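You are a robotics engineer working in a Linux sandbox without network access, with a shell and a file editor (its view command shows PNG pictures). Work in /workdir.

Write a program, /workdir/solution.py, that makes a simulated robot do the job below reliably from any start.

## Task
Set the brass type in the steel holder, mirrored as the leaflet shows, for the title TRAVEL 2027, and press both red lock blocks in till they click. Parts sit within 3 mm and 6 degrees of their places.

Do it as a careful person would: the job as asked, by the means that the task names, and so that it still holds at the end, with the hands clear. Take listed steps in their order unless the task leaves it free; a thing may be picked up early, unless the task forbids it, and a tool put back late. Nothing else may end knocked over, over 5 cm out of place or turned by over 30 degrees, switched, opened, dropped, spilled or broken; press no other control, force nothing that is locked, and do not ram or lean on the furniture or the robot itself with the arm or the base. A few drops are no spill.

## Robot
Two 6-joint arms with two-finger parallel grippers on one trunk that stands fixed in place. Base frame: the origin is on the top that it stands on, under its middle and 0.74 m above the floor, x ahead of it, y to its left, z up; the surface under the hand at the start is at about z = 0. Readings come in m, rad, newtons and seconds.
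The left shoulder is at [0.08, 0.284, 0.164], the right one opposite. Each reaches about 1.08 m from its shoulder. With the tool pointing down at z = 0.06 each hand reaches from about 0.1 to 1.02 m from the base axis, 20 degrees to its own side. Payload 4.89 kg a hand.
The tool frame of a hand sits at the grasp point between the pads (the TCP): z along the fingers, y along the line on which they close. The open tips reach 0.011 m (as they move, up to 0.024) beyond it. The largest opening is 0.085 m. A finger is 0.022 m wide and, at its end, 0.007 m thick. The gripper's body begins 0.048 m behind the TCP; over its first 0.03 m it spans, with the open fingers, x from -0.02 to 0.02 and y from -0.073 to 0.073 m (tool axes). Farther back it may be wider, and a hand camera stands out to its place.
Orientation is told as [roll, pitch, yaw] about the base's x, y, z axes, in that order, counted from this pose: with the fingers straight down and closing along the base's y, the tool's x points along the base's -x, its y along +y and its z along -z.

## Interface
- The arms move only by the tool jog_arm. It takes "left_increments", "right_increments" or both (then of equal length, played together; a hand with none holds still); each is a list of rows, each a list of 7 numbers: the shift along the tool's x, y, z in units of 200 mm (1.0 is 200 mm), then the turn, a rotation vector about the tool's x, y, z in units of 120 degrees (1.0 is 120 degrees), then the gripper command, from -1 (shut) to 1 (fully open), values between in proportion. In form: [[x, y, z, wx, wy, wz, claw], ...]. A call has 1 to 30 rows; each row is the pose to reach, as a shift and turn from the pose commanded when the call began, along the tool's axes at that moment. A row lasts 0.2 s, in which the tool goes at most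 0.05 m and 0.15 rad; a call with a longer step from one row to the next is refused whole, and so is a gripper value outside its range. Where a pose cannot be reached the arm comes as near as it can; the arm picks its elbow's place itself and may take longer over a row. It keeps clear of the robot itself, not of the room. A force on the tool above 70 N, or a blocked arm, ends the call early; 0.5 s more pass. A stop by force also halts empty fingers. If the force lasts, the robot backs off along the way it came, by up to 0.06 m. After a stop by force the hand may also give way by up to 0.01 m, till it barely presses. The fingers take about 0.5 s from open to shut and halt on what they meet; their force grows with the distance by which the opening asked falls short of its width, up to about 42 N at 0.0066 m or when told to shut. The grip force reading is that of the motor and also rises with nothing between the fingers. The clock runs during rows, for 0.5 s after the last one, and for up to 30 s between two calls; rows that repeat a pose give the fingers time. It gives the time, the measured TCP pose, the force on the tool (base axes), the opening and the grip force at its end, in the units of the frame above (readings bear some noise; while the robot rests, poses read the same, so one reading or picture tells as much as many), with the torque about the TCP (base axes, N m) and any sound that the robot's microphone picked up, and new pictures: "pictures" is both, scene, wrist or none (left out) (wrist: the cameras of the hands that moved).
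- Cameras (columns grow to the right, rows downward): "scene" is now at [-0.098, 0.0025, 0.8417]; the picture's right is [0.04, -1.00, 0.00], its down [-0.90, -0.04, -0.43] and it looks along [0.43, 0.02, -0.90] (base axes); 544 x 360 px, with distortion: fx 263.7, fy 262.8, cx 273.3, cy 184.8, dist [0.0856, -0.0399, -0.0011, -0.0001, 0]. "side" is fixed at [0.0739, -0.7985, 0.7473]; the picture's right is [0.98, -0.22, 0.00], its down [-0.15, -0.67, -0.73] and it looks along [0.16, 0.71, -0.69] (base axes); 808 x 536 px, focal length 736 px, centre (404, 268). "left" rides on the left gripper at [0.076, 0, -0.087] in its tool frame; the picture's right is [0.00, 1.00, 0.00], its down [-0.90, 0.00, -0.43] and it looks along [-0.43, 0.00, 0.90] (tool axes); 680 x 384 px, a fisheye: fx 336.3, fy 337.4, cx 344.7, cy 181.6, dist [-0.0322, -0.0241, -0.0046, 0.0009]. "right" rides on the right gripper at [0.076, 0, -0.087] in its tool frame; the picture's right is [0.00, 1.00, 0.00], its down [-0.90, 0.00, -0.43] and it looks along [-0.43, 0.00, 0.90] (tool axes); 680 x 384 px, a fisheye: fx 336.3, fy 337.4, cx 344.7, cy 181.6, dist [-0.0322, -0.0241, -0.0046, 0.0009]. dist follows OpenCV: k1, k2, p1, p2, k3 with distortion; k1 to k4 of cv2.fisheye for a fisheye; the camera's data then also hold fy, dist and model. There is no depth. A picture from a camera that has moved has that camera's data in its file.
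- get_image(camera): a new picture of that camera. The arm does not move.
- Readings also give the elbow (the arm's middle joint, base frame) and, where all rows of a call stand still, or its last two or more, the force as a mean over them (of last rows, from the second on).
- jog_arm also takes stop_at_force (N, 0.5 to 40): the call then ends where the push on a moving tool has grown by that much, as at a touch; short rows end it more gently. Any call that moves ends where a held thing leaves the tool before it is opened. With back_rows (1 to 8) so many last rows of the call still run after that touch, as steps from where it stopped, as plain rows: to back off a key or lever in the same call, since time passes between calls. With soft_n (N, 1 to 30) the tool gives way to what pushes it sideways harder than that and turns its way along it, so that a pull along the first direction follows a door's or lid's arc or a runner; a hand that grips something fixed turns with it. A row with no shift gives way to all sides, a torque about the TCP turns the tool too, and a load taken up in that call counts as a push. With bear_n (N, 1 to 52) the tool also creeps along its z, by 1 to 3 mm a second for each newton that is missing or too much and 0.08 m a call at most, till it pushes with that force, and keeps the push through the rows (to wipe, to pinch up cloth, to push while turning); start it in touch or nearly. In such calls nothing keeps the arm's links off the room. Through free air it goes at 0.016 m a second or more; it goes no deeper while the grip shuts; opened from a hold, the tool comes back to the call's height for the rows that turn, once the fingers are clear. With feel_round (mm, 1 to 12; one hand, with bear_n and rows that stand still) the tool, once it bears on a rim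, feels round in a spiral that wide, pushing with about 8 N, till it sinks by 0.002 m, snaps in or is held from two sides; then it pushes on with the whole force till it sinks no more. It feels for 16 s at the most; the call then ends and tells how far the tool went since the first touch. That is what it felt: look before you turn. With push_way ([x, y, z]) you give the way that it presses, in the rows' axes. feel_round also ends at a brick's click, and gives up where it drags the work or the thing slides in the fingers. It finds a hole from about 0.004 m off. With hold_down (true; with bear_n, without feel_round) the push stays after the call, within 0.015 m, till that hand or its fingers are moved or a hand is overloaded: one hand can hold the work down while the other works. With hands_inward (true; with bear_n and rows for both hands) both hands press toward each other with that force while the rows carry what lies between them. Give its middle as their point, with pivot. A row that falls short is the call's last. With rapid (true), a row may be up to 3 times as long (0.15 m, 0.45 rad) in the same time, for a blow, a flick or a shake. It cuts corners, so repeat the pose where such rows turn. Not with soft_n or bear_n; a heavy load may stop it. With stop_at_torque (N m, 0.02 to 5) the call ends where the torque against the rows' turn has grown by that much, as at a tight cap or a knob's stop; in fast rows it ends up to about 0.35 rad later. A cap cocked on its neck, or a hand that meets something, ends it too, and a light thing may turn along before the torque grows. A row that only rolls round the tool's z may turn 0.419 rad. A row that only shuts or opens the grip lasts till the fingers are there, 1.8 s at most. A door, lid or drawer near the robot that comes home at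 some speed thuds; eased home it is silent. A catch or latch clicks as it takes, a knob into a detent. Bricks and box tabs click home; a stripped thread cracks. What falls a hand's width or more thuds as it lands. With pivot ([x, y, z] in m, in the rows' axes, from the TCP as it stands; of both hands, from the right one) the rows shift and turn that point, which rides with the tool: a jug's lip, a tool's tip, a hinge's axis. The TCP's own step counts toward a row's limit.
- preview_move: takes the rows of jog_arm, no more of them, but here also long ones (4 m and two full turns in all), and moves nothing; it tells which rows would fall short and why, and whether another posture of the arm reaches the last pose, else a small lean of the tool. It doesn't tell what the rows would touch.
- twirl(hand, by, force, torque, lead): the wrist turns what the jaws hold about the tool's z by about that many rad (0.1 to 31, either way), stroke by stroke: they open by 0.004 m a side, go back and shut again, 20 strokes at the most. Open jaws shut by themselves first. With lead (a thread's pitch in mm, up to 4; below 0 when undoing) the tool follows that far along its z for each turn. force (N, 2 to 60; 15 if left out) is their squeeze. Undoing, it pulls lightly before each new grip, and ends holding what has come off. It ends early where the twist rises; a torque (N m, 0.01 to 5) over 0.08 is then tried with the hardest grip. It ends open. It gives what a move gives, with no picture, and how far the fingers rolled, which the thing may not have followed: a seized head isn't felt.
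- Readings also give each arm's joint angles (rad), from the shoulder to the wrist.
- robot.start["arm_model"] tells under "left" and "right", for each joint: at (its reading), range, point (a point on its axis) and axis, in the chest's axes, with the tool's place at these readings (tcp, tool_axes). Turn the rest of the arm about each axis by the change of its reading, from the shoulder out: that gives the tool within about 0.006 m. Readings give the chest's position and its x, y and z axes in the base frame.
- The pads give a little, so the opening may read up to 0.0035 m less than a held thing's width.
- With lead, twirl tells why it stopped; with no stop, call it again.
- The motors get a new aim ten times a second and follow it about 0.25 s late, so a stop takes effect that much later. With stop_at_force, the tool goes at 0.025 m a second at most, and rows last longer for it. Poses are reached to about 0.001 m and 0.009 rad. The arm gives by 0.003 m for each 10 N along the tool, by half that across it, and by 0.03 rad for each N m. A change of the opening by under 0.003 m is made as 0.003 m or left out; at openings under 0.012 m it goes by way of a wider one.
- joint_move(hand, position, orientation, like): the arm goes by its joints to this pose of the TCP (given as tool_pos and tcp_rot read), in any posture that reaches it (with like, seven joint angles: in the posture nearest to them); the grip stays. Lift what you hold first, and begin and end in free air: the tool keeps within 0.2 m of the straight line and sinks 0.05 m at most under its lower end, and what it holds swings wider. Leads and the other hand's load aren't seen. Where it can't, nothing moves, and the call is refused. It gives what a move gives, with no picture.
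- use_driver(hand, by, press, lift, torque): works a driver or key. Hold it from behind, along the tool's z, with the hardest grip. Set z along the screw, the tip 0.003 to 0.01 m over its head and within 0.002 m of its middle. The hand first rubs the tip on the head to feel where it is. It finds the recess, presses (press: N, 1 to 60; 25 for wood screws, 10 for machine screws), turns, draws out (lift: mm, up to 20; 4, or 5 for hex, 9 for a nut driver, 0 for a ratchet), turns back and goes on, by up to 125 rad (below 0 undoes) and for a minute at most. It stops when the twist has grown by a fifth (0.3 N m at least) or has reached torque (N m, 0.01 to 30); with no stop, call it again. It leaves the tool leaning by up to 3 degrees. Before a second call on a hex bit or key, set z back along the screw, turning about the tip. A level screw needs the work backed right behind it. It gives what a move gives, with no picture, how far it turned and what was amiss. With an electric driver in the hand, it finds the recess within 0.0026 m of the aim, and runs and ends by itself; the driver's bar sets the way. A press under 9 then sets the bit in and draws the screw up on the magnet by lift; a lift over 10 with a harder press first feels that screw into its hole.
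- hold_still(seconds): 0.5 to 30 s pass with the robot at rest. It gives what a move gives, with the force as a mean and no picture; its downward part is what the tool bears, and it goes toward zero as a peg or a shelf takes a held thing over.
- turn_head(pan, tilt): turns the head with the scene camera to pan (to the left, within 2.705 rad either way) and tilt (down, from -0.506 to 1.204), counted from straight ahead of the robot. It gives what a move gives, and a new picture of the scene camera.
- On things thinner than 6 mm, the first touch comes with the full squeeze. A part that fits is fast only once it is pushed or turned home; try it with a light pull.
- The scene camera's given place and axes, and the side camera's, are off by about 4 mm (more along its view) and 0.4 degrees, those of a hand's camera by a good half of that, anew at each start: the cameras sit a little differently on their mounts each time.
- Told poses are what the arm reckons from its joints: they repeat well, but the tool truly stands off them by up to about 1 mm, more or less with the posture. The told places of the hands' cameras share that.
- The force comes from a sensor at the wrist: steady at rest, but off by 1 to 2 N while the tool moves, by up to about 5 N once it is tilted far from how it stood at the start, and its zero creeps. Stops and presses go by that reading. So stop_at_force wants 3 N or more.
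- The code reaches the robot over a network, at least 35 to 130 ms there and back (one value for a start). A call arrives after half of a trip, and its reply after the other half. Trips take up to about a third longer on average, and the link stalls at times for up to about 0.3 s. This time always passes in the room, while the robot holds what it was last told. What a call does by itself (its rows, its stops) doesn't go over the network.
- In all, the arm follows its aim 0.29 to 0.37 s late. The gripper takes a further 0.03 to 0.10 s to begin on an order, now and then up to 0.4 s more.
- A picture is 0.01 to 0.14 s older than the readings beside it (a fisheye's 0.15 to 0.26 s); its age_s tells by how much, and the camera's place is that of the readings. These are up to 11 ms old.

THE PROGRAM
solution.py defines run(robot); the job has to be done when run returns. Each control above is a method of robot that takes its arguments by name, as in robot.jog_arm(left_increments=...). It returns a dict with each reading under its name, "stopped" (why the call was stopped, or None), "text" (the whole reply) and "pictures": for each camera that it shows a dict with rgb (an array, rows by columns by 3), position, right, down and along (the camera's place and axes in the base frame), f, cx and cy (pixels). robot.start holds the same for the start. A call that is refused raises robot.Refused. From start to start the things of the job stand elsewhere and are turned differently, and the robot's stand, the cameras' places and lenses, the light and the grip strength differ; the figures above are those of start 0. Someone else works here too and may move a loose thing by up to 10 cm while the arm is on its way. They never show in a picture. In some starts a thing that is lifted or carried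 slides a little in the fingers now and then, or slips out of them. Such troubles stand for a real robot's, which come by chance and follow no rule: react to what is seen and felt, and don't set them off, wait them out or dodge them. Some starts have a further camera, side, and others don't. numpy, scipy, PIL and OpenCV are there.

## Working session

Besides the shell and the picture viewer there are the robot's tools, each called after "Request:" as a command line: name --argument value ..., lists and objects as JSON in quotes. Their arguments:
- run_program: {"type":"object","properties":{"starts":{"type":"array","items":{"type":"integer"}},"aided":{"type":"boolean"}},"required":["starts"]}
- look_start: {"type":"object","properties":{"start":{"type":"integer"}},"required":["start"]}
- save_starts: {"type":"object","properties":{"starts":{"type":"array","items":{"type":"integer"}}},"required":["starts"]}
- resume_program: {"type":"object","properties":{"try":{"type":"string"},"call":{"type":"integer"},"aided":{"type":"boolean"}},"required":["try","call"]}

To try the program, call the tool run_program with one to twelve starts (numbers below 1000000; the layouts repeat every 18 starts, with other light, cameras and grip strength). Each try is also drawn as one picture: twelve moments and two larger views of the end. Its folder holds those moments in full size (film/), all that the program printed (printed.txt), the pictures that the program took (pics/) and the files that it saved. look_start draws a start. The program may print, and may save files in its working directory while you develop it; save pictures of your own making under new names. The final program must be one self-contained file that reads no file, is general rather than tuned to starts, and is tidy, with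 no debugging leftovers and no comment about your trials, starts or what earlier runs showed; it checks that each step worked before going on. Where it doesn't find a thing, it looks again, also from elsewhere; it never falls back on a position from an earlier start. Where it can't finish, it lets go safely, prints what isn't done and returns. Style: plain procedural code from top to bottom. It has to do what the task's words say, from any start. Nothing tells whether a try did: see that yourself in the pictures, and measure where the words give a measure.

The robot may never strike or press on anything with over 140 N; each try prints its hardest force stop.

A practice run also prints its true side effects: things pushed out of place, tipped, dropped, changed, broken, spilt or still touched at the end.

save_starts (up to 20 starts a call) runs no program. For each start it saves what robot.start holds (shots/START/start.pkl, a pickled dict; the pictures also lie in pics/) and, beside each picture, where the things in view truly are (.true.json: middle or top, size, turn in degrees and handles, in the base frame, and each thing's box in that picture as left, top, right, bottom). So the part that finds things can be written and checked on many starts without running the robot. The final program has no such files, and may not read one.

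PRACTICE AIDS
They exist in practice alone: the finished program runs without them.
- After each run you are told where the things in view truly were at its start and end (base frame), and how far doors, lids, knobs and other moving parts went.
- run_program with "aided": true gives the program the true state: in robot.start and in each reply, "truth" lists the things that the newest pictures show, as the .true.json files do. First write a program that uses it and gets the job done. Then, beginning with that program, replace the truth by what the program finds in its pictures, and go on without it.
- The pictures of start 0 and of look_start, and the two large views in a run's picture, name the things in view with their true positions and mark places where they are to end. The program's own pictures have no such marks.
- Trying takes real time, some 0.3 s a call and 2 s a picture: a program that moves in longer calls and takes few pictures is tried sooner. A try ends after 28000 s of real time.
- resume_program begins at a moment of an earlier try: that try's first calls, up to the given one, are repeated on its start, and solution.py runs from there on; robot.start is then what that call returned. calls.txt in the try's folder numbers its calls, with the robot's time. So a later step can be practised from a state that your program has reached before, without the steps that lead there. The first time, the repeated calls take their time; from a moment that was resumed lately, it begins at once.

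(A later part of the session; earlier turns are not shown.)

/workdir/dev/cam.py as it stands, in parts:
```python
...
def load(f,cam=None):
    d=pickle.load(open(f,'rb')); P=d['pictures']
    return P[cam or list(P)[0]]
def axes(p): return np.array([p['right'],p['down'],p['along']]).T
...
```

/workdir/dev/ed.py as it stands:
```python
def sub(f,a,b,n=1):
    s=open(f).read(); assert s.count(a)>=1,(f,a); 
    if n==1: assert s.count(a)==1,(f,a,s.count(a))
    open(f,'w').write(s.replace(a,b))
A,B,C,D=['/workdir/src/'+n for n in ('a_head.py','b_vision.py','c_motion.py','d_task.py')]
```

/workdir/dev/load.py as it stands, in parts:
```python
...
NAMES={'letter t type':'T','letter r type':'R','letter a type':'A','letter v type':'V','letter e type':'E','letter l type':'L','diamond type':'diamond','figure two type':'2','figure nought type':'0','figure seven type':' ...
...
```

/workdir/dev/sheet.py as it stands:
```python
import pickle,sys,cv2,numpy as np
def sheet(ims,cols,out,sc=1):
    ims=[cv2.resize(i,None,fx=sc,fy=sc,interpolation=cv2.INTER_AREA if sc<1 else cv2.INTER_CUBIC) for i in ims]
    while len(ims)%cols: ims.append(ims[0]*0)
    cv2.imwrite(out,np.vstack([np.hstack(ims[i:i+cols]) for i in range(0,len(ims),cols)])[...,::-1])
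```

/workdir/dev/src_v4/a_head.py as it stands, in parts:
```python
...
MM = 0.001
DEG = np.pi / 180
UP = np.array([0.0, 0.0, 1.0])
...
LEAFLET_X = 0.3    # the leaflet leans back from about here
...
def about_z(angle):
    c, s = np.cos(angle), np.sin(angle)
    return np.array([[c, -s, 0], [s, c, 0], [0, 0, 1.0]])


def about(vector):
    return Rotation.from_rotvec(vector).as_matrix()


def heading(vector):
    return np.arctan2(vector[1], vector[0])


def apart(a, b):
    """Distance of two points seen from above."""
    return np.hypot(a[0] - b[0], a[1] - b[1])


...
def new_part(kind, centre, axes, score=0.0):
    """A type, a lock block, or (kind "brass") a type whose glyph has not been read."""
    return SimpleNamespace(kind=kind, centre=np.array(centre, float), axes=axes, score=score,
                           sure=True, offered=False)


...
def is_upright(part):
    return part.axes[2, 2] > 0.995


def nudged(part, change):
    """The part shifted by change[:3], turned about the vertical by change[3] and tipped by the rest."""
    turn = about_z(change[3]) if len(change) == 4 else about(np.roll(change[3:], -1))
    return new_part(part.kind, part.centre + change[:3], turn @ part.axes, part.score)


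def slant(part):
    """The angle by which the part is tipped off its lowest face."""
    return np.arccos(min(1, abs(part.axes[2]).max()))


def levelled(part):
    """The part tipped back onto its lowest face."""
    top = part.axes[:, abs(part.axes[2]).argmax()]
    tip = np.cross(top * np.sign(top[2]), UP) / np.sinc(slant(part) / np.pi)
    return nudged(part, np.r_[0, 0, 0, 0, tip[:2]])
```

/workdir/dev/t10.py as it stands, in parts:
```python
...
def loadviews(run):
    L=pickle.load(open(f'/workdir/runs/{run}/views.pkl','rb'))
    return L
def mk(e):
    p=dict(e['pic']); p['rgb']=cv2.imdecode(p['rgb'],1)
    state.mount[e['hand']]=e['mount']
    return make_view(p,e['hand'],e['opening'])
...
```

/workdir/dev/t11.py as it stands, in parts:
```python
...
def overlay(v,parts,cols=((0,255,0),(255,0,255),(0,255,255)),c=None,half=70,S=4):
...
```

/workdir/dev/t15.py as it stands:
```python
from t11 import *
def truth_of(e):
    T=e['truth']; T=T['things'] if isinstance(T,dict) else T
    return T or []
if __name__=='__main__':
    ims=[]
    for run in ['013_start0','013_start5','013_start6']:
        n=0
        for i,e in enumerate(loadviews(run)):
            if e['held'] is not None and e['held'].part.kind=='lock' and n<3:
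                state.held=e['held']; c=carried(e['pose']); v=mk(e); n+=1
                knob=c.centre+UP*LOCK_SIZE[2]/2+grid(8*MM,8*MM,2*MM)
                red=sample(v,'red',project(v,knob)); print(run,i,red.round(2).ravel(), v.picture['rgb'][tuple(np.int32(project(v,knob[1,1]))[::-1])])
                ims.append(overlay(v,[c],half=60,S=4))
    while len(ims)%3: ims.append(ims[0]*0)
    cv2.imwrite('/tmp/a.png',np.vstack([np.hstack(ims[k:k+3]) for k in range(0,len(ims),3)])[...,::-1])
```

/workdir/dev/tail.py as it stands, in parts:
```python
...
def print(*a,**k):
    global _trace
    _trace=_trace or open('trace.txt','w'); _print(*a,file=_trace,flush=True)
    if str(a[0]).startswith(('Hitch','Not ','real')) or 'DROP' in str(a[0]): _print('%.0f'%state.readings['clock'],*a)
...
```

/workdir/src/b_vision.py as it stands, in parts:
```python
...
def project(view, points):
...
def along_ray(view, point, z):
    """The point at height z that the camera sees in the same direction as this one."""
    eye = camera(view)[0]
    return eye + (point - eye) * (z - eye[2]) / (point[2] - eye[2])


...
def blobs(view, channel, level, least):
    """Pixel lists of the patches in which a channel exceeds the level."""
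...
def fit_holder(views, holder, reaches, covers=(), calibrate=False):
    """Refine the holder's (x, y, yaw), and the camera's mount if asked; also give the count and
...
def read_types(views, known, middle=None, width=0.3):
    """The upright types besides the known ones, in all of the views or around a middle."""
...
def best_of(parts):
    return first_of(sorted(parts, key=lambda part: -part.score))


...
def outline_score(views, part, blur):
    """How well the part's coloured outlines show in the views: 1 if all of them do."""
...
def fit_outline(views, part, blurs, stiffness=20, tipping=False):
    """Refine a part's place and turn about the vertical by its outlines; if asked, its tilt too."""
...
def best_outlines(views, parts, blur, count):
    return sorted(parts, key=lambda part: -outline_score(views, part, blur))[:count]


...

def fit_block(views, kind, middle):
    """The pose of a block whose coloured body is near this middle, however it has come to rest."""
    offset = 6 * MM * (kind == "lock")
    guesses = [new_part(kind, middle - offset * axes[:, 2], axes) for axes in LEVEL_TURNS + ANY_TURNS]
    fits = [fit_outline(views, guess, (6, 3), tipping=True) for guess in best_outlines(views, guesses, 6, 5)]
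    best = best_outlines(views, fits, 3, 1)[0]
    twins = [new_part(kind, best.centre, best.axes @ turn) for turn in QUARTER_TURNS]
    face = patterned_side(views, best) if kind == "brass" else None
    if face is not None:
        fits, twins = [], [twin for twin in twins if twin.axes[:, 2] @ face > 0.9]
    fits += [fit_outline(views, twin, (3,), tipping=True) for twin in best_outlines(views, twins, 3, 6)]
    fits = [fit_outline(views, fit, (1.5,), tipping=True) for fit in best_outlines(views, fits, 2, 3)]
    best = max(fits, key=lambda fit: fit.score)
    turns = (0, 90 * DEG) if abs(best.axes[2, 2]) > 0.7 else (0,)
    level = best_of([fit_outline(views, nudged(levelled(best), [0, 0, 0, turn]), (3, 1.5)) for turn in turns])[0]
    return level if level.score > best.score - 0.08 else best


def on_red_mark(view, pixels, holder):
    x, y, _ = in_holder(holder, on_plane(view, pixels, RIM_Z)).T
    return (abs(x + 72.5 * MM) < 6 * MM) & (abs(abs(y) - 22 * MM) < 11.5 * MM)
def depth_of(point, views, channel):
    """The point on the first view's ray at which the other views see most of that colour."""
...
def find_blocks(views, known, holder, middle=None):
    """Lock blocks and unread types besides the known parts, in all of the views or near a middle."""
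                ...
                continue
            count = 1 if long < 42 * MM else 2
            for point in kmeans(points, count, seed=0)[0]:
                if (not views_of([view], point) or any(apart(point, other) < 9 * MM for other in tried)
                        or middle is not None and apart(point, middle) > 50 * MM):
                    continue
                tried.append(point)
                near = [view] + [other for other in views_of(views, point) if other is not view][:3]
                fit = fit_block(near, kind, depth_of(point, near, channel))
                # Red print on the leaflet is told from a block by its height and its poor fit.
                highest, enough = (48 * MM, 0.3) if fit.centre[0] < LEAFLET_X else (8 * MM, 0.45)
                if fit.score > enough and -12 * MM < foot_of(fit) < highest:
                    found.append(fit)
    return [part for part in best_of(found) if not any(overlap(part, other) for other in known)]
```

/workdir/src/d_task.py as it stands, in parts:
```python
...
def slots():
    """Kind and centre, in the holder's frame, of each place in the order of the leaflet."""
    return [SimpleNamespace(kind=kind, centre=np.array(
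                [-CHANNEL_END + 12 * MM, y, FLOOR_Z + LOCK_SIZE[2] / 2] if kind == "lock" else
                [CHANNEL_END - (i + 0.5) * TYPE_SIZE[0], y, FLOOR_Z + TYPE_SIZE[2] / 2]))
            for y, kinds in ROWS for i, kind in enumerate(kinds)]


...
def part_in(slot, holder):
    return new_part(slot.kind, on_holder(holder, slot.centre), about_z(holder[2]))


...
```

```bash
cd /workdir; cat dev/t10.py dev/t11.py dev/jg.py; ls dev; cat dev/t33.py; cat dev/t30.py
```

```text
from load import *
import sys
def loadviews(run):
    L=pickle.load(open(f'/workdir/runs/{run}/views.pkl','rb'))
    return L
def mk(e):
    p=dict(e['pic']); p['rgb']=cv2.imdecode(p['rgb'],1)
    state.mount[e['hand']]=e['mount']
    return make_view(p,e['hand'],e['opening'])
if __name__=='__main__':
  for run in sys.argv[1:]:
    L=loadviews(run); n=0
    for i,e in enumerate(L):
        if e['held'] is not None and e['truth']:
            state.held=e['held']; c=carried(e['pose'])
            T=e['truth']; T=T['things'] if isinstance(T,dict) else T
            ts=[t for t in T if t['name'] in NAMES]
            if not ts: continue
            t=min(ts,key=lambda t:np.linalg.norm(t['centre']-c.centre))
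            v=mk(e); s=refit(v,c)
            A=attitude(e['pose'])
            print(run,i,e['hand'][0],round(e['clock'],1),c.kind,'truth-exp(tool)',((t['centre']-c.centre)@A*1000).round(1),'seen-exp(tool)',None if s is None else ((s.centre-c.centre)@A*1000).round(1),t['tilt'],'held',(e['held'].part.centre*1000).round(1), 'mount',(e['mount']*1000).round(1))
            n+=1
            if n>12: break
from t10 import *
def overlay(v,parts,cols=((0,255,0),(255,0,255),(0,255,255)),c=None,half=70,S=4):
    img=cv2.resize(v.picture['rgb'],None,fx=S,fy=S,interpolation=cv2.INTER_CUBIC)
    for p,col in zip(parts,cols):
        if p is None: continue
        if p.kind in GLYPHS:
            for line in GLYPHS[p.kind]:
                q=np.c_[np.reshape(line,(-1,2))*1e-4,np.full(len(line)//2,.0115)]
                cv2.polylines(img,[np.int32((project(v,p.centre+q@p.axes.T)+.5)*S)],True,col,1)
        else:
            for ch,sm in SHAPES['lock' if p.kind=='lock' else 'brass']:
                for q in project(v,p.centre+sm[:,0]@p.axes.T): cv2.circle(img,tuple(int(x) for x in (q+.5)*S),2,col,-1)
    c=project(v,parts[0].centre) if c is None else c
    x,y=int(c[0]),int(c[1]); x=np.clip(x,half,680-half); y=np.clip(y,half,384-half)
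    return img[(y-half)*S:(y+half)*S,(x-half)*S:(x+half)*S]
if __name__=='__main__':
    ims=[]
    for run,i in [('012_start5',27),('012_start5',29),('012_start0',25)]:
        e=loadviews(run)[i]; state.held=e['held']; c=carried(e['pose']); v=mk(e); s=refit(v,c)
        ims.append(overlay(v,[c,s])); print(e['pic'].keys(),e['pic'].get('age_s'))
    cv2.imwrite('/tmp/a.png',np.hstack(ims)[...,::-1])
import pickle,numpy as np,sys
np.set_printoptions(suppress=True,linewidth=220)
J=pickle.load(open(f'/workdir/runs/{sys.argv[1]}/jogs.pkl','rb')); a,b=float(sys.argv[2]),float(sys.argv[3])
for j in J:
    if a<j[0]<b: print(round(j[0],1),j[1][0],(j[2][:3]*1000).round(0),np.degrees(j[2][3:]).round(0),'->',(j[3]*1000).round(1),np.degrees(j[4]).round(0),'w',j[5],j[6],list(j[7].values()),str(j[8])[:70] if j[8] else '')
base0.py
base1.py
base2.py
build.sh
cam.py
crops.pkl
drops.py
ed.py
inject.py
jg.py
load.py
mech1.py
mounts.pkl
q0.npy
reach1.py
sheet.py
show.py
src_v1
src_v2
src_v3
src_v4
t1.py
t10.py
t11.py
t12.py
t13.py
t14.py
t15.py
t16.py
t2.py
t20.py
t21.py
t22.py
t23.py
t24.py
t25.py
t26.py
t27.py
t28.py
t29.py
t3.py
t30.py
t31.py
t32.py
t33.py
t34.py
t4.py
t5.py
t6.py
t7.py
t8.py
t9.py
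tail.py
vis1.py
x1.py
x2.py
x3.py
x4.py
from t11 import *
L=loadviews('026_start7')
print([round(e['clock']) for e in L if 560<e['clock']<700])
E=[e for e in L if 657<e['clock']<669]
print([round(e['clock']) for e in E])
V=[mk(e) for e in E][-4:]
true=new_part('lock',[.1478,.3652,.013],about_z(126*DEG))
f=fit_block(V,'lock',true.centre+UP*.006)
print(f.centre,f.axes[2],f.score)
t=fit_outline(V,true,(3,1.5)); print('level',t.centre,np.degrees(heading(t.axes[:,0])),t.score)
ims=[overlay(v,[t,f],half=45,S=4) for v in V]
cv2.imwrite('/tmp/a.png',np.vstack([np.hstack(ims),np.hstack([cv2.resize(v.picture['rgb'],(720,406)) for v in V[1:3]])])[...,::-1])
from t15 import *
import sys
def near(run,t):
    L=loadviews(run); return min(L,key=lambda e:abs(e['clock']-t))
if __name__=='__main__':
    e=near('015_start8',88); v=mk(e); p=new_part('T',[.1072,.0074,.0295],about_z(174.9*DEG))
    print(e['pose'],e['opening'])
    starts = [nudged(p, np.r_[shift, 0]) for shift in grid(7.5 * MM, 7.5 * MM, 2.5 * MM).reshape(-1, 3)]
    differs = glyph_comparison(v, p)
    fit = fit_glyph([v], min(starts, key=lambda start: np.sum(differs(start) ** 2)), 3000); print(fit.score,fit.centre)
    a=overlay(v,[p,fit],half=60,S=4)
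    cv2.imwrite('/tmp/a.png',np.hstack([cv2.resize(v.picture['rgb'],(850,480)),a])[...,::-1])
    for run in ['015_start13','015_start1','015_start8']:
        J=pickle.load(open(f'../runs/{run}/jogs.pkl','rb'))
        print(run,[(round(j[0]),float(j[5]),(j[3]*1000).round(1).tolist()) for j in J if (run=='015_start13' and (660<j[0]<670 or 1251<j[0]<1260 or 1366<j[0]<1375)) or (run=='015_start1' and (816<j[0]<824 or 983<j[0]<991)) or (run=='015_start8' and 516<j[0]<523)])
```

```bash
cd /workdir/dev; cat load.py; cat > t35.py <<'E'
from t11 import *
L=loadviews('028_start44')
E=[e for e in L if 870<e['clock']<896]
print([round(e['clock']) for e in E])
V=[mk(e) for e in E][-4:]
T=E[-1]['truth']; T=T['things'] if isinstance(T,dict) else T
print([t for t in T if 'letter a' in t['name']])
p=new_part('brass',[.149,.005,.034],about_z(178*DEG))
ims=[overlay(v,[None],c=project(v,p.centre),half=60,S=4) for v in V]
cv2.imwrite('/tmp/a.png',np.vstack([np.hstack(ims[:2]),np.hstack(ims[2:])])[...,::-1])
L=loadviews('028_start43')
E=[e for e in L if 661<e['clock']<683]
print([round(e['clock']) for e in E])
V=[mk(e) for e in E]
T=E[0]['truth']; T=T['things'] if isinstance(T,dict) else T
print([t for t in T if 'lock' in t['name']])
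true=new_part('lock',[.1478,.3652,.013],about_z(126*DEG))
ims=[overlay(v,[true],half=45,S=4) for v in V]
cv2.imwrite('/tmp/b.png',np.hstack(ims)[...,::-1])
E
python3 t35.py
```

```text
import pickle,time,sys,glob,os
exec(''.join(open(f).read() for f in sorted(glob.glob('/workdir/src/[a-z]_*.py'))))
from sheet import sheet
state.mount={h:np.zeros(6) for h in SIDE}
NAMES={'letter t type':'T','letter r type':'R','letter a type':'A','letter v type':'V','letter e type':'E','letter l type':'L','diamond type':'diamond','figure two type':'2','figure nought type':'0','figure seven type':'7','red lock block':'lock'}
def compare(parts,T,verbose=False):
    out=[]
    for p in parts:
        t=min([t for t in T if t['name'] in NAMES],key=lambda t:apart(t['centre'],p.centre))
        d=(p.centre-t['centre'])*1000; k=NAMES[t['name']]
        e=np.degrees(wrap(heading(p.axes[:,0] if is_upright(p) else p.axes[:,2])-np.radians(t['yaw'])))
        if k in SAME_BOTH_WAYS and not t['tilt']: e=(e+90)%180-90
        bad=np.linalg.norm(d)>3 or abs(e)>2.5 or (k!=p.kind and not t['tilt']) or (t['tilt']==0)!=is_upright(p) or p.score<(0.88 if p.kind in GLYPHS else 0.6)
        if bad or verbose: print('    ','BAD' if bad else '   ',p.kind,k,t['tilt'],p.centre.round(3),'err',d.round(1),round(e,1),'up',p.axes[2].round(1),'score',round(p.score,2))
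        out.append(id(t))
    return out
[883, 888, 892, 895]
[{'name': 'letter a type', 'centre': [0.149, 0.005, 0.034], 'size': [0.018, 0.025, 0.023], 'yaw': 178.0, 'tilt': 35, 'foot_top_z': [0.018, 0.051]}]
[666, 668, 669, 671, 682]
[{'name': 'red lock block', 'centre': [0.148, 0.365, 0.013], 'size': [0.022, 0.025, 0.026], 'yaw': 126.0, 'tilt': 0, 'foot_top_z': [0.0, 0.026]}, {'name': 'red lock block', 'centre': [0.206, 0.069, 0.031], 'size': [0.022, 0.025, 0.026], 'yaw': -102.0, 'tilt': 0, 'foot_top_z': [0.018, 0.044]}]
```

View /tmp/a.png

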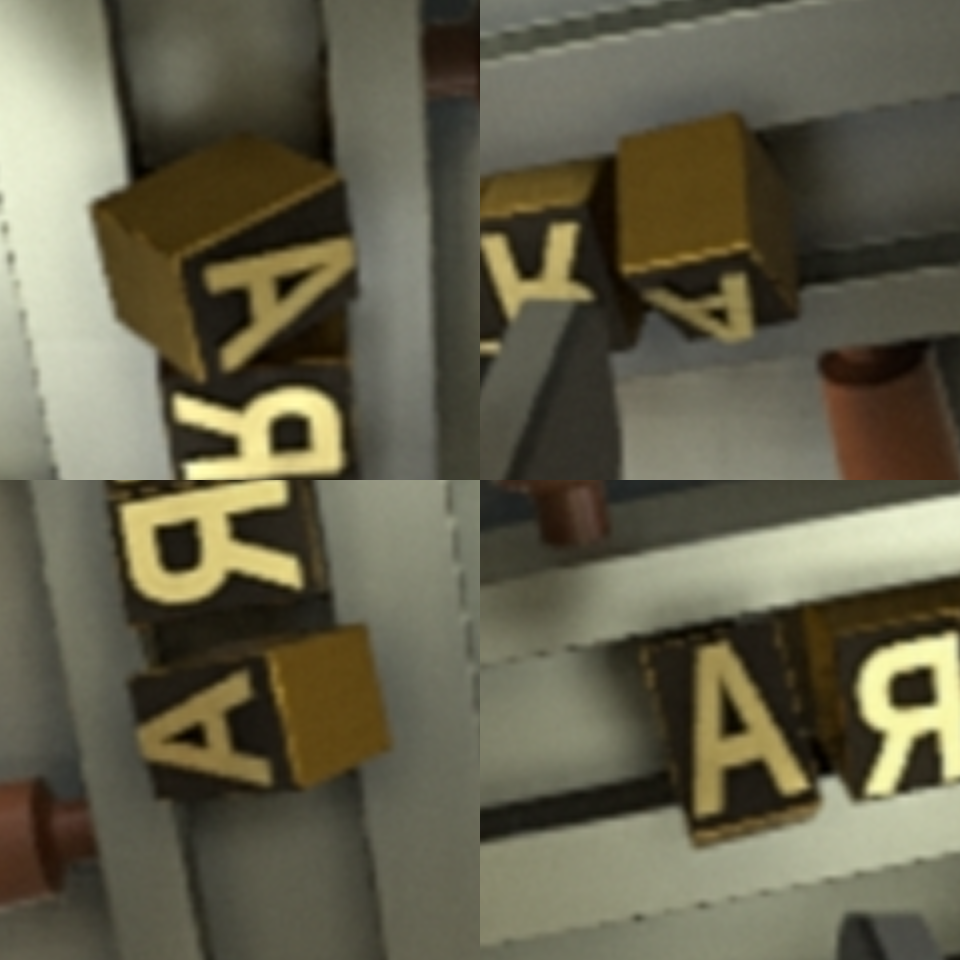

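View /tmp/b.png

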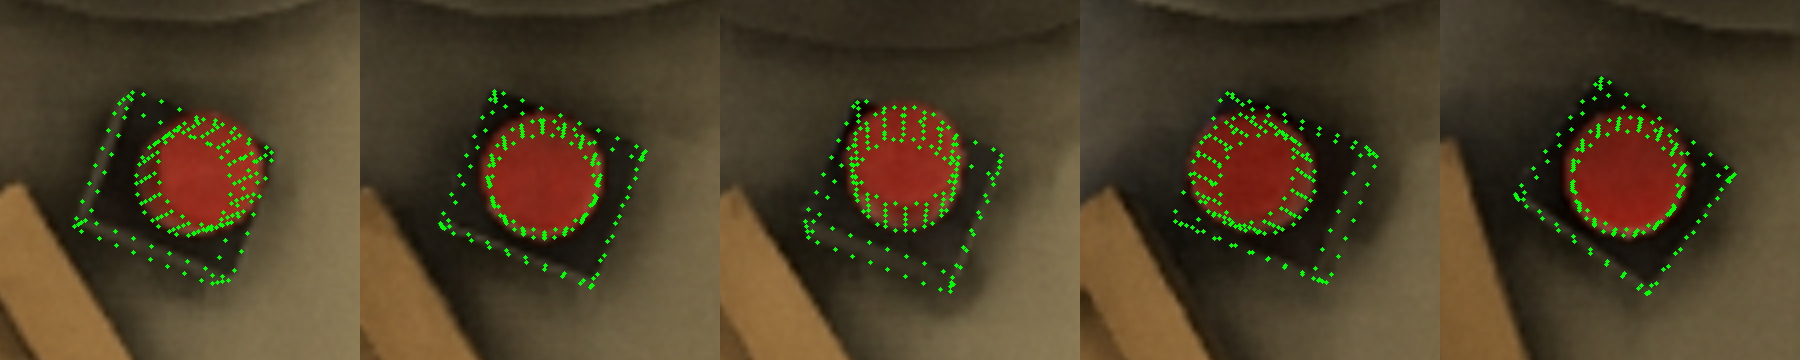

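```bash
cd /workdir/dev; cat > t36.py <<'E'
from t11 import *
import time
def f(p): return '%s %s up%s s%.2f'%(p.kind,(p.centre*1000).round(1),p.axes[2].round(2),p.score)
L=loadviews('028_start44')
H=np.array([.164,0,175*DEG])
placed=[part_in(s,H) for s in slots()[:2]]
_fb=fit_block
def fit_block(v,k,m):
    r=_fb(v,k,m); print('   fit_block',len(v),k,(m*1000).round(1),'->',f(r)); return r
for t0,t1 in [(870,896),(547,586),(476,500)]:
    V=[mk(e) for e in L if t0<e['clock']<t1][-4:]
    H=fit_holder(V,H,[4,2,1.2],placed).holder; placed=[part_in(s,H) for s in slots()[:2]]
    mid=np.array([.149,.006,.05])
    ty=read_types(V,placed,mid,.1); print('types',[f(p) for p in ty])
    print([f(p) for p in find_blocks(V,ty+placed,H,mid)])
    for v in V: print([len(b) for b in blobs(v,'brass',.55,130)])
    if t0==870: cv2.imwrite('/tmp/a.png',np.vstack([np.hstack([v.channels['brass'] for v in V[:2]]),np.hstack([v.channels['brass'] for v in V[2:]])])*300)
L=loadviews('028_start43')
V=[mk(e) for e in L if 661<e['clock']<672]
true=new_part('lock',[.1478,.3652,.013],about_z(126*DEG))
print([f(p) for p in find_blocks(V,[],np.array([.197,.015,-102*DEG]),true.centre+UP*.013)])
print(f(fit_outline(V,true,(3,1.5))))
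E
python3 t36.py
```

```text
types ['T [107.1   9.3  30.3] up[0. 0. 1.] s0.98', 'R [124.7   7.4  30. ] up[0. 0. 1.] s0.97']
[]
[820, 541, 767, 322, 1330, 133]
[1733]
[189, 543, 890, 259, 526, 425, 650]
[740]
types ['R [124.8   7.3  30.4] up[0. 0. 1.] s0.97', 'T [107.    9.3  30.5] up[0. 0. 1.] s0.97']
[]
[833, 551, 761, 333, 1364, 561]
[1760]
[189, 540, 864, 260, 522, 422, 653]
[789]
types ['T [106.7   9.3  29.9] up[0. 0. 1.] s0.98', 'R [124.5   7.4  29.8] up[0. 0. 1.] s0.97']
[]
[428, 224]
[228, 550, 844, 254, 506, 411]
[1852]
[828, 537, 747, 329, 1438, 556]
['lock [147.5 359.4  21.1] up[-0.12 -0.95 -0.27] s0.48']
lock [147.7 366.1  14.1] up[0. 0. 1.] s0.47[ WARN:0@3.086] global loadsave.cpp:1063 imwrite_ Unsupported depth image for selected encoder is fallbacked to CV_8U.
```

View /tmp/a.png

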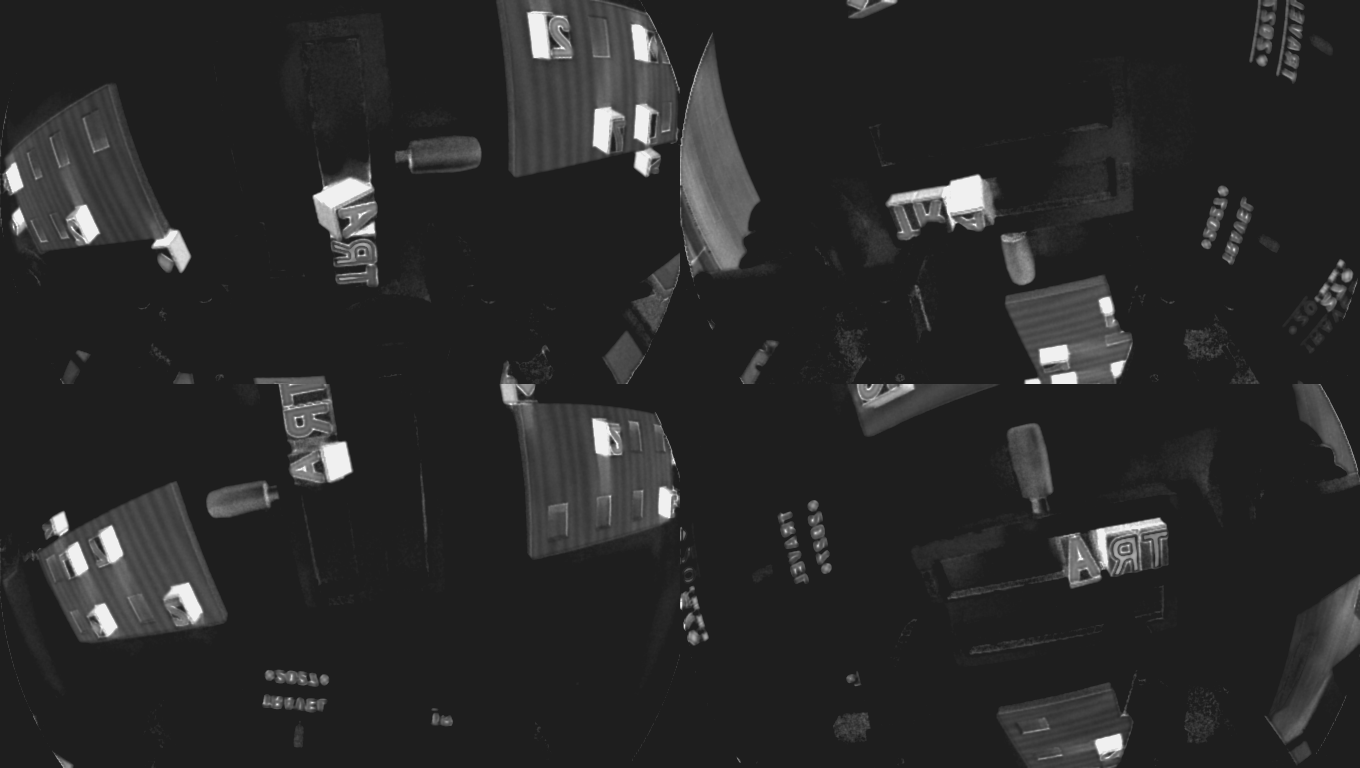

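```bash
cd /workdir/dev; sed -i 's/^for t0,t1 in/import load; load.fit_block=fit_block\nfor t0,t1 in/' t36.py; python3 t36.py 2>&1 | grep -v WARN
```

```text
types ['T [107.1   9.3  30.3] up[0. 0. 1.] s0.98', 'R [124.7   7.4  30. ] up[0. 0. 1.] s0.97']
   fit_block 4 brass [148.2  10.9  20. ] -> brass [143.2   5.5  29. ] up[ 0.  0. -1.] s0.22
[]
[820, 541, 767, 322, 1330, 133]
[1733]
[189, 543, 890, 259, 526, 425, 650]
[740]
types ['R [124.8   7.3  30.4] up[0. 0. 1.] s0.97', 'T [107.    9.3  30.5] up[0. 0. 1.] s0.97']
   fit_block 4 brass [147.9  11.4  20. ] -> brass [143.2   9.8  27. ] up[-0.46 -0.88  0.1 ] s0.29
[]
[833, 551, 761, 333, 1364, 561]
[1760]
[189, 540, 864, 260, 522, 422, 653]
[789]
types ['T [106.7   9.3  29.9] up[0. 0. 1.] s0.98', 'R [124.5   7.4  29.8] up[0. 0. 1.] s0.97']
   fit_block 4 brass [148.2  11.   20. ] -> brass [144.9   8.9  27.1] up[-0.52 -0.11 -0.85] s0.28
[]
[428, 224]
[228, 550, 844, 254, 506, 411]
[1852]
[828, 537, 747, 329, 1438, 556]
   fit_block 4 lock [147.1 365.2  22. ] -> lock [147.5 359.4  21.1] up[-0.12 -0.95 -0.27] s0.48
['lock [147.5 359.4  21.1] up[-0.12 -0.95 -0.27] s0.48']
lock [147.7 366.1  14.1] up[0. 0. 1.] s0.47
```

```bash
cd /workdir/dev; cat drops.py t24.py t34.py; nproc; du -sh ../runs; ls ../runs | tail -50 | tr '\n' ' '
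```

```text
# ============ dataset of dropped parts ============
import random
def _things():
    T=state.readings.get('truth') or []
    return T['things'] if isinstance(T,dict) else T
def run(robot):
    begin(robot); random.seed(int(abs(robot.start['left_tool_pos'][0])*1e4)); marks=[]
    try:
        state.hand='left'
        for rnd in range(2):
            change_hands(); survey()
            mine=[p for p in state.loose if p.sure and is_upright(p) and p.kind!='brass' and within_reach(state.hand,p.centre) and p.centre[1]*SIDE[state.hand]<-0.05]
            random.shuffle(mine); mine=[p for p in mine if p.kind=='lock']+[p for p in mine if p.kind!='lock']
            n=0; before=[p.centre for p in state.loose]
            for p in mine:
                if n>=4: break
                slot=random.choice([s for s in slots() if s.kind==p.kind])
                try:
                    if not take_for(p,slot): continue
                    above=pose_for(slot,holder_now()); above[2]=CARRY_Z
                    path=path_through(route(above),0.04)
                    moving=[i for i in range(1,len(path)) if apart(path[i],path[i-1])>0.01] or [0]
                    k=random.choice(moving) if random.random()<.75 else random.randrange(len(path))
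                    state.held=None
                    while k>14: jog(path[:12]); path=path[12:]; k-=12
                    path=path[:k+3]; rows=increments(path)
                    for r in rows[state.hand+'_increments'][max(0,k-1):]: r[6]=-0.1
                    state.readings.update(robot.jog_arm(**rows)); state.opening[state.hand]=.038
                    j=reading('joint angles'); state.aim[state.hand]=measured_pose(SIDE[state.hand]*(j[6]-j[0])); n+=1
                    move([aim()])
                except Hitch as h:
                    print('hitch',h); recover()
            state.opening[state.hand]=FULLY_OPEN; way=-SIDE[state.hand]; things={}
            for x in (0.22,0.13):
                a=len(_log)
                for y in np.arange(-0.14,0.43,0.08):
                    pose=tool_pose([x,way*y,.135],way*90*DEG)
                    if can_reach(pose):
                        look_from(pose)
                        for t in _things(): things[tuple(t['centre'])]=t
                marks.append(('lane',x,a,len(_log),list(things.values())))
            for t in things.values():
                if ('type' in t['name'] and 'holder' not in t['name'] and 'leaflet' not in t['name'] or 'lock' in t['name']) and t['centre'][1]*way>-0.2 and all(apart(t['centre'],b)>.004 for b in before) and not any(m[0]=='near' and m[1]['centre']==t['centre'] for m in marks):
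                    print('dropped',t)
                    if t['tilt']==0 and t['foot_top_z'][0]<0.001: continue
                    c=np.array(t['centre']); a=len(_log); state.opening[state.hand]=0.06
                    m=middle_yaw(tool_pose(c+UP*.07,0)); turns=[-2.3,-0.8,0.8,2.3]
                    if aim()[3]>m: turns=turns[::-1]
                    for turn in turns:
                        pose=tool_pose(np.r_[c[:2],0]+about_z(m+turn)@[-0.01,0,max(c[2]+.07,.09)],m+turn)
                        if leaflet_room(pose)>0 and can_reach(pose): look_from(pose)
                    marks.append(('near',t,a,len(_log)))
    finally:
        _pk.dump(_log,open('views.pkl','wb')); _pk.dump((marks,state.holder),open('marks.pkl','wb'))
from t15 import *
from multiprocessing import Pool
def zaxis(t):
    a,y=np.radians(t['tilt']),np.radians(t['yaw']); return np.array([np.sin(a)*np.cos(y),np.sin(a)*np.sin(y),np.cos(a)])
def one(s):
    out=[]
    marks,H=pickle.load(open(f'../runs/014_start{s}/marks.pkl','rb')); L=loadviews(f'014_start{s}'); rng=np.random.default_rng(s)
    for m in marks:
        if m[0]=='near' and m[1]['name'] in NAMES and (m[1]['tilt'] or 'lock' in m[1]['name']):
            t=m[1]; V=[mk(L[i]) for i in range(m[2],m[3])]; kind='lock' if 'lock' in t['name'] else 'brass'
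            c=np.array(t['centre'])+rng.normal(0,.002,3)+zaxis(t)*.006*(kind=='lock'); t0=time.process_time()
            f=fit_block(V,kind,c)
            out.append(f"{s} {NAMES[t['name']]:8s} tilt {t['tilt']:3d} got {np.degrees(np.arccos(f.axes[2,2])):4.0f} zerr {np.degrees(np.arccos(min(1,f.axes[:,2]@zaxis(t)))):4.0f} d {((f.centre-t['centre'])*1000).round(1)} slant {np.degrees(slant(f)):3.0f} hh {half_height(f)*2000:.0f}/{(t['foot_top_z'][1]-t['foot_top_z'][0])*1000:.0f} score {f.score:.2f} t {time.process_time()-t0:.1f}")
    return out
if __name__=='__main__':
    cv2.setNumThreads(1)
    with Pool(8) as P:
        for o in P.map(one,[20,21,22,25,26,28,32,34]): print('\n'.join(o))
from t15 import *; import load
from multiprocessing import Pool
def zaxis(t):
    a,y=np.radians(t['tilt']),np.radians(t['yaw']); return np.array([np.sin(a)*np.cos(y),np.sin(a)*np.sin(y),np.cos(a)])
def one(s):
    out=[]
    marks,H=pickle.load(open(f'../runs/014_start{s}/marks.pkl','rb')); L=loadviews(f'014_start{s}'); rng=np.random.default_rng(s)
    for m in marks:
        if m[0]=='near' and m[1]['name'] in NAMES and (m[1]['tilt'] or 'lock' in m[1]['name']):
            t=m[1]; V=[mk(L[i]) for i in range(m[2],m[3])]; kind='lock' if 'lock' in t['name'] else 'brass'
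            c=np.array(t['centre'])+rng.normal(0,.002,3)+zaxis(t)*.006*(kind=='lock'); t0=time.process_time()
            f=fit_block(V,kind,c)
            out.append(f"{s} {NAMES[t['name']]:8s} tilt {t['tilt']:3d} got {np.degrees(np.arccos(f.axes[2,2])):4.0f} zerr {np.degrees(np.arccos(min(1,f.axes[:,2]@zaxis(t)))):4.0f} d {((f.centre-t['centre'])*1000).round(1)} slant {np.degrees(slant(f)):3.0f} hh {half_height(f)*2000:.0f}/{(t['foot_top_z'][1]-t['foot_top_z'][0])*1000:.0f} score {f.score:.2f} margin {load.MARGIN[0]:.3f} {np.degrees(load.MARGIN[1]):.0f}")
    return out
if __name__=='__main__':
    cv2.setNumThreads(1)
    with Pool(8) as P:
        for o in P.map(one,[20,21,22,25,26,28,32,34]): print('\n'.join(o))
2
6.3G	../runs
017_start9 018_start10 019_start10 020_start10 020_start11 020_start12 020_start13 020_start17 020_start3 020_start6 020_start7 020_start8 020_start9 021_start0 022_start0 023_start3 024_start0 025_start0 026_start10 026_start11 026_start13 026_start2 026_start3 026_start4 026_start5 026_start6 026_start7 026_start9 027_start1 027_start12 027_start14 027_start17 027_start22 027_start23 027_start24 027_start25 027_start29 027_start31 028_start39 028_start40 028_start41 028_start42 028_start43 028_start44 028_start45 028_start46 028_start47 028_start49 028_start51 028_start53 
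```

```bash
cd /workdir/dev; cat > mkset.py <<'E'
from t10 import *
import re
cases=[]
for d in sorted(glob.glob('../runs/02[0-9]_start*')):
    if not os.path.exists(d+'/trace.txt') or not os.path.exists(d+'/views.pkl'): continue
    lines=open(d+'/trace.txt').read().splitlines(); L=None
    for i,l in enumerate(lines):
        m=re.match(r'\s*([\d.]+) \w examine\((lock|brass)\[([^\]]*)\]',l)
        if not m: continue
        nxt=[re.match(r'\s*([\d.]+)   stock (\d) views',x) for x in lines[i+1:i+6]]; nxt=[x for x in nxt if x]
        if not nxt: continue
        L=L or pickle.load(open(d+'/views.pkl','rb'))
        t0,t1,n=float(m[1]),float(nxt[0][1]),int(nxt[0][2])
        E=[e for e in L if t0<e['clock']<=t1+.1][:n]
        if len(E)<2 or not E[0]['truth']: continue
        T={}
        for e in E:
            TT=e['truth']; TT=TT['things'] if isinstance(TT,dict) else TT
            for t in TT: T[(t['name'],tuple(t['centre']))]=t
        T=list(T.values()); c=np.array(m[3].split(),float)/1000
        P=[t for t in T if t['name'] in NAMES]
        if not P: continue
        t=min(P,key=lambda t:apart(t['centre'],c))
        if apart(t['centre'],c)>.025: print('ghost',d,t0,c); continue
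        H=[t for t in T if 'holder' in t['name']]
        cases.append(dict(run=d[8:],t0=t0,E=E,truth=t,others=[p for p in P if p is not t],guess=c,kind=m[2],holder=H[0] if H else None))
print(len(cases)); pickle.dump(cases,open('blockset.pkl','wb'))
import collections
print(collections.Counter((c['kind'],NAMES[c['truth']['name']]=='lock',min(c['truth']['tilt'],180)//15*15) for c in cases))
E
python3 mkset.py; ls -la blockset.pkl
```

```text
ghost ../runs/027_start24 1428.2 [0.3653 0.091  0.0132]
ghost ../runs/027_start25 1347.8 [0.4049 0.0651 0.0114]
188
Counter({('lock', True, 0): 95, ('brass', False, 90): 48, ('brass', False, 0): 25, ('brass', False, 30): 11, ('brass', False, 60): 3, ('lock', True, 90): 2, ('lock', True, 15): 1, ('lock', True, 105): 1, ('brass', False, 75): 1, ('brass', False, 45): 1})
-rw-r--r-- 1 agent agent 274524015 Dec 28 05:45 blockset.pkl
```

```bash
cd /workdir/dev; cat > evalset.py <<'E'
from t10 import *; import load
from multiprocessing import Pool
cases=pickle.load(open('blockset.pkl','rb'))
def zaxis(t):
    a,y=np.radians(t['tilt']),np.radians(t['yaw']); return np.array([np.sin(a)*np.cos(y),np.sin(a)*np.sin(y),np.cos(a)])
def one(i):
    c=cases[i]; t=c['truth']; V=[mk(e) for e in c['E']]
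    known=[new_part(NAMES[o['name']],o['centre'],about_z(o['yaw']*DEG)) for o in c['others'] if o['tilt']==0]
    H=np.r_[c['holder']['centre'][:2],c['holder']['yaw']*DEG] if c['holder'] else np.array([9,9,0.])
    t0=time.process_time()
    R=find_blocks(V,known,H,c['guess']+UP*.012)
    dt=time.process_time()-t0
    R=[r for r in R if apart(r.centre,t['centre'])<.025]
    head=f"{i:3d} {c['run']:12s} {c['t0']:6.0f} {NAMES[t['name']]:8s} tilt {t['tilt']:3d} n{len(V)} "
    if not R: return (1,dt,head+'NONE')
    f=min(R,key=lambda r:apart(r.centre,t['centre'])); d=(f.centre-t['centre'])*1000
    tilt=np.degrees(np.arccos(np.clip(f.axes[2,2],-1,1))); 
    sl=min(t['tilt']%90,90-t['tilt']%90)
    bad=np.linalg.norm(d)>3.5 or abs(tilt-t['tilt'])>15 or (t['tilt']%90==0 and slant(f)>DEG)
    if t['tilt']==0 and f.kind=='lock': bad|=abs((np.degrees(heading(f.axes[:,0]))-t['yaw']+90)%180-90)>8
    return (int(bad),dt,head+f"{f.kind} got {tilt:4.0f} slant {np.degrees(slant(f)):3.0f} yaw {np.degrees(heading(f.axes[:,0]))-t['yaw']:5.0f} d {d.round(1)} score {f.score:.2f} n{len(R)}")
if __name__=='__main__':
    cv2.setNumThreads(1)
    idx=[i for i,c in enumerate(cases) if c['truth']['tilt'] or 'lock' in c['truth']['name']]
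    if len(sys.argv)>1: idx=eval(sys.argv[1])
    with Pool(2) as P: out=P.map(one,idx,1)
    for b,dt,s in out: print('BAD' if b else '   ',s)
    print('bad',sum(o[0] for o in out),'of',len(out),'time',np.mean([o[1] for o in out]))
E
OMP_NUM_THREADS=1 OPENBLAS_NUM_THREADS=1 python3 evalset.py > base.txt; grep -E "^BAD|^bad" base.txt; awk '{for(i=1;i<=NF;i++) if($i=="score") print $(i+1)}' base.txt | sort | uniq -c | tr '\n' ' '
```

```text
BAD 114 027_start31     989 lock     tilt   0 n4 NONE
BAD 128 028_start41     898 2        tilt  90 n4 brass got   90 slant  42 yaw   180 d [ 0.2  0.2 -0.7] score 0.61 n1
BAD 146 028_start43     662 lock     tilt   0 n4 lock got  106 slant  17 yaw  -124 d [-0.5 -5.6  8.1] score 0.48 n1
BAD 147 028_start43    1043 lock     tilt 102 n3 lock got   72 slant  19 yaw   267 d [0.8 5.8 3.4] score 0.43 n1
BAD 150 028_start44     476 A        tilt  35 n4 NONE
BAD 151 028_start44     546 A        tilt  35 n4 NONE
BAD 152 028_start44     603 A        tilt  35 n4 NONE
BAD 153 028_start44     653 A        tilt  35 n4 NONE
BAD 154 028_start44     737 A        tilt  35 n4 NONE
BAD 155 028_start44     790 A        tilt  35 n4 NONE
BAD 156 028_start44     869 A        tilt  35 n4 NONE
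BAD 157 028_start44     913 A        tilt  35 n4 NONE
BAD 158 028_start44     960 A        tilt  35 n4 NONE
BAD 159 028_start44    1038 A        tilt  35 n4 NONE
BAD 173 028_start47     537 lock     tilt   0 n3 NONE
BAD 185 028_start51     726 lock     tilt   0 n4 lock got    5 slant   5 yaw   179 d [-0.4  0.4 -0.5] score 0.77 n1
bad 16 of 163 time 2.026960621288343
      1 0.34       2 0.38       1 0.40       2 0.43       2 0.44       2 0.46       7 0.48       6 0.49       4 0.50       7 0.51       4 0.52       4 0.53       5 0.54       5 0.55       2 0.56       5 0.57       4 0.58       5 0.59       3 0.60       1 0.61       6 0.62       2 0.63       4 0.64       3 0.65       1 0.66       3 0.67       5 0.68       7 0.69       6 0.70       6 0.71       4 0.72       3 0.73      11 0.74       2 0.75       2 0.76       6 0.77       5 0.78       1 0.79       1 0.80       1 0.81 
```

```bash
cd /workdir/dev; python3 - <<'E'
from ed import *
sub(B,'''    turns = (0, 90 * DEG) if abs(best.axes[2, 2]) > 0.7 else (0,)
    level = best_of([fit_outline(views, nudged(levelled(best), [0, 0, 0, turn]), (3, 1.5)) for turn in turns])[0]
    return level if level.score > best.score - 0.08 else best
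''','''    turns = (0, 90 * DEG) if abs(best.axes[2, 2]) > 0.7 else (0,)
    fits = [fit_outline(views, nudged(levelled(best), [0, 0, 0, turn]), (3, 1.5)) for turn in turns]
    if kind == "lock":
        fits += [fit_outline(views, guess, (6, 3, 1.5))
                 for guess in best_outlines(views, filter(is_upright, guesses), 6, 2)]
    return max(fits + [best], key=likelihood)
''')
sub(B,'''def fit_block(views, kind, middle):''','''def likelihood(part):
    """A fit's score, with a bonus for the ways in which a part mostly comes to rest."""
    return part.score + 0.08 * (slant(part) < DEG) + 0.04 * (part.kind == "lock" and is_upright(part))


def fit_block(views, kind, middle):''')
sub(B,'''                fit = fit_block(near, kind, depth_of(point, near, channel))
''','''                fit = fit_block(near, kind, depth_of(point, near, channel))
                for z in (32 * MM, 14 * MM, 44 * MM):
                    if likelihood(fit) < 0.55 and point[0] < LEAFLET_X:
                        fit = max(fit, fit_block(near, kind, along_ray(view, point, z)), key=likelihood)
''')
E
OMP_NUM_THREADS=1 OPENBLAS_NUM_THREADS=1 python3 evalset.py > new.txt; grep -E "^BAD|^bad|028_start44" new.txt
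```

```text
BAD 114 027_start31     989 lock     tilt   0 n4 NONE
BAD 128 028_start41     898 2        tilt  90 n4 brass got   90 slant  42 yaw   180 d [ 0.2  0.2 -0.7] score 0.61 n1
BAD 147 028_start43    1043 lock     tilt 102 n3 lock got    0 slant   0 yaw   172 d [ 0.1  7.8 -9.1] score 0.41 n1
    148 028_start44     335 A        tilt  54 n4 brass got   56 slant  34 yaw  -182 d [-0.9  0.2 -0.4] score 0.50 n1
    149 028_start44     389 A        tilt  44 n4 brass got   45 slant  45 yaw  -181 d [ 0.   0.2 -0.5] score 0.49 n1
BAD 150 028_start44     476 A        tilt  35 n4 NONE
BAD 151 028_start44     546 A        tilt  35 n4 NONE
BAD 152 028_start44     603 A        tilt  35 n4 NONE
BAD 153 028_start44     653 A        tilt  35 n4 NONE
BAD 154 028_start44     737 A        tilt  35 n4 NONE
BAD 155 028_start44     790 A        tilt  35 n4 NONE
BAD 156 028_start44     869 A        tilt  35 n4 NONE
BAD 157 028_start44     913 A        tilt  35 n4 NONE
BAD 158 028_start44     960 A        tilt  35 n4 NONE
    159 028_start44    1038 A        tilt  35 n4 brass got   37 slant  37 yaw  -180 d [-1.   1.1 -0.4] score 0.42 n1
BAD 173 028_start47     537 lock     tilt   0 n3 NONE
BAD 185 028_start51     726 lock     tilt   0 n4 lock got    5 slant   5 yaw   179 d [-0.4  0.4 -0.5] score 0.77 n1
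bad 14 of 163 time 2.9727008128895704
```

```bash
cd /workdir/dev; cat > t37.py <<'E'
from evalset import *; from t11 import overlay
def f(p): return '%s %s up%s s%.2f'%(p.kind,(p.centre*1000).round(1),p.axes[2].round(2),p.score)
_fb=fit_block; got=[]
def fb(v,k,m):
    r=_fb(v,k,m); print('   fit_block',len(v),k,(m*1000).round(1),'->',f(r)); got.append((v,r)); return r
load.fit_block=fb
i=int(sys.argv[1]); print(one(i)); c=cases[i]; t=c['truth']; print(t)
V=[mk(e) for e in c['E']]
kind='lock' if 'lock' in t['name'] else 'brass'
best=None
for s in (1,-1):
    p=new_part(kind,t['centre'],about_z(t['yaw']*DEG)@about([s*t['tilt']*DEG,0,0])); q=fit_outline(V,p,(3,1.5),tipping=True); print(f(q),[round(outline_score([v],q,1.5),2) for v in V])
    best=q if best is None or q.score>best.score else best
ims=[overlay(v,[best,got[0][1] if got else None],half=55,S=4) for v in V]
cv2.imwrite('/tmp/a.png',np.hstack(ims)[...,::-1])
E
python3 t37.py 156
```

```text
   fit_block 4 brass [147.9  11.1  20. ] -> brass [143.3   5.7  29.6] up[ 0.  0. -1.] s0.22
   fit_block 4 brass [154.2   9.6  32. ] -> brass [154.8   9.2  34.3] up[0.57 0.27 0.78] s0.19
   fit_block 4 brass [144.8  11.8  14. ] -> brass [142.2  10.8  20.5] up[ 0. -1.  0.] s0.17
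   fit_block 4 brass [160.4   8.1  44. ] -> brass [150.3   7.6  30.9] up[ 0.  0. -1.] s0.18
(1, 4.732685861999999, '156 028_start44     869 A        tilt  35 n4 NONE')
{'name': 'letter a type', 'centre': [0.149, 0.005, 0.034], 'size': [0.018, 0.025, 0.023], 'yaw': 178.0, 'tilt': 35, 'foot_top_z': [0.018, 0.051]}
brass [148.1   5.4  31. ] up[0.06 0.03 1.  ] s0.16 [np.float64(0.26), np.float64(0.2), np.float64(0.1), np.float64(-0.01)]
brass [148.2   6.1  33.7] up[ 0.04 -0.6   0.8 ] s0.42 [np.float64(0.47), np.float64(0.35), np.float64(0.44), np.float64(0.36)]
```

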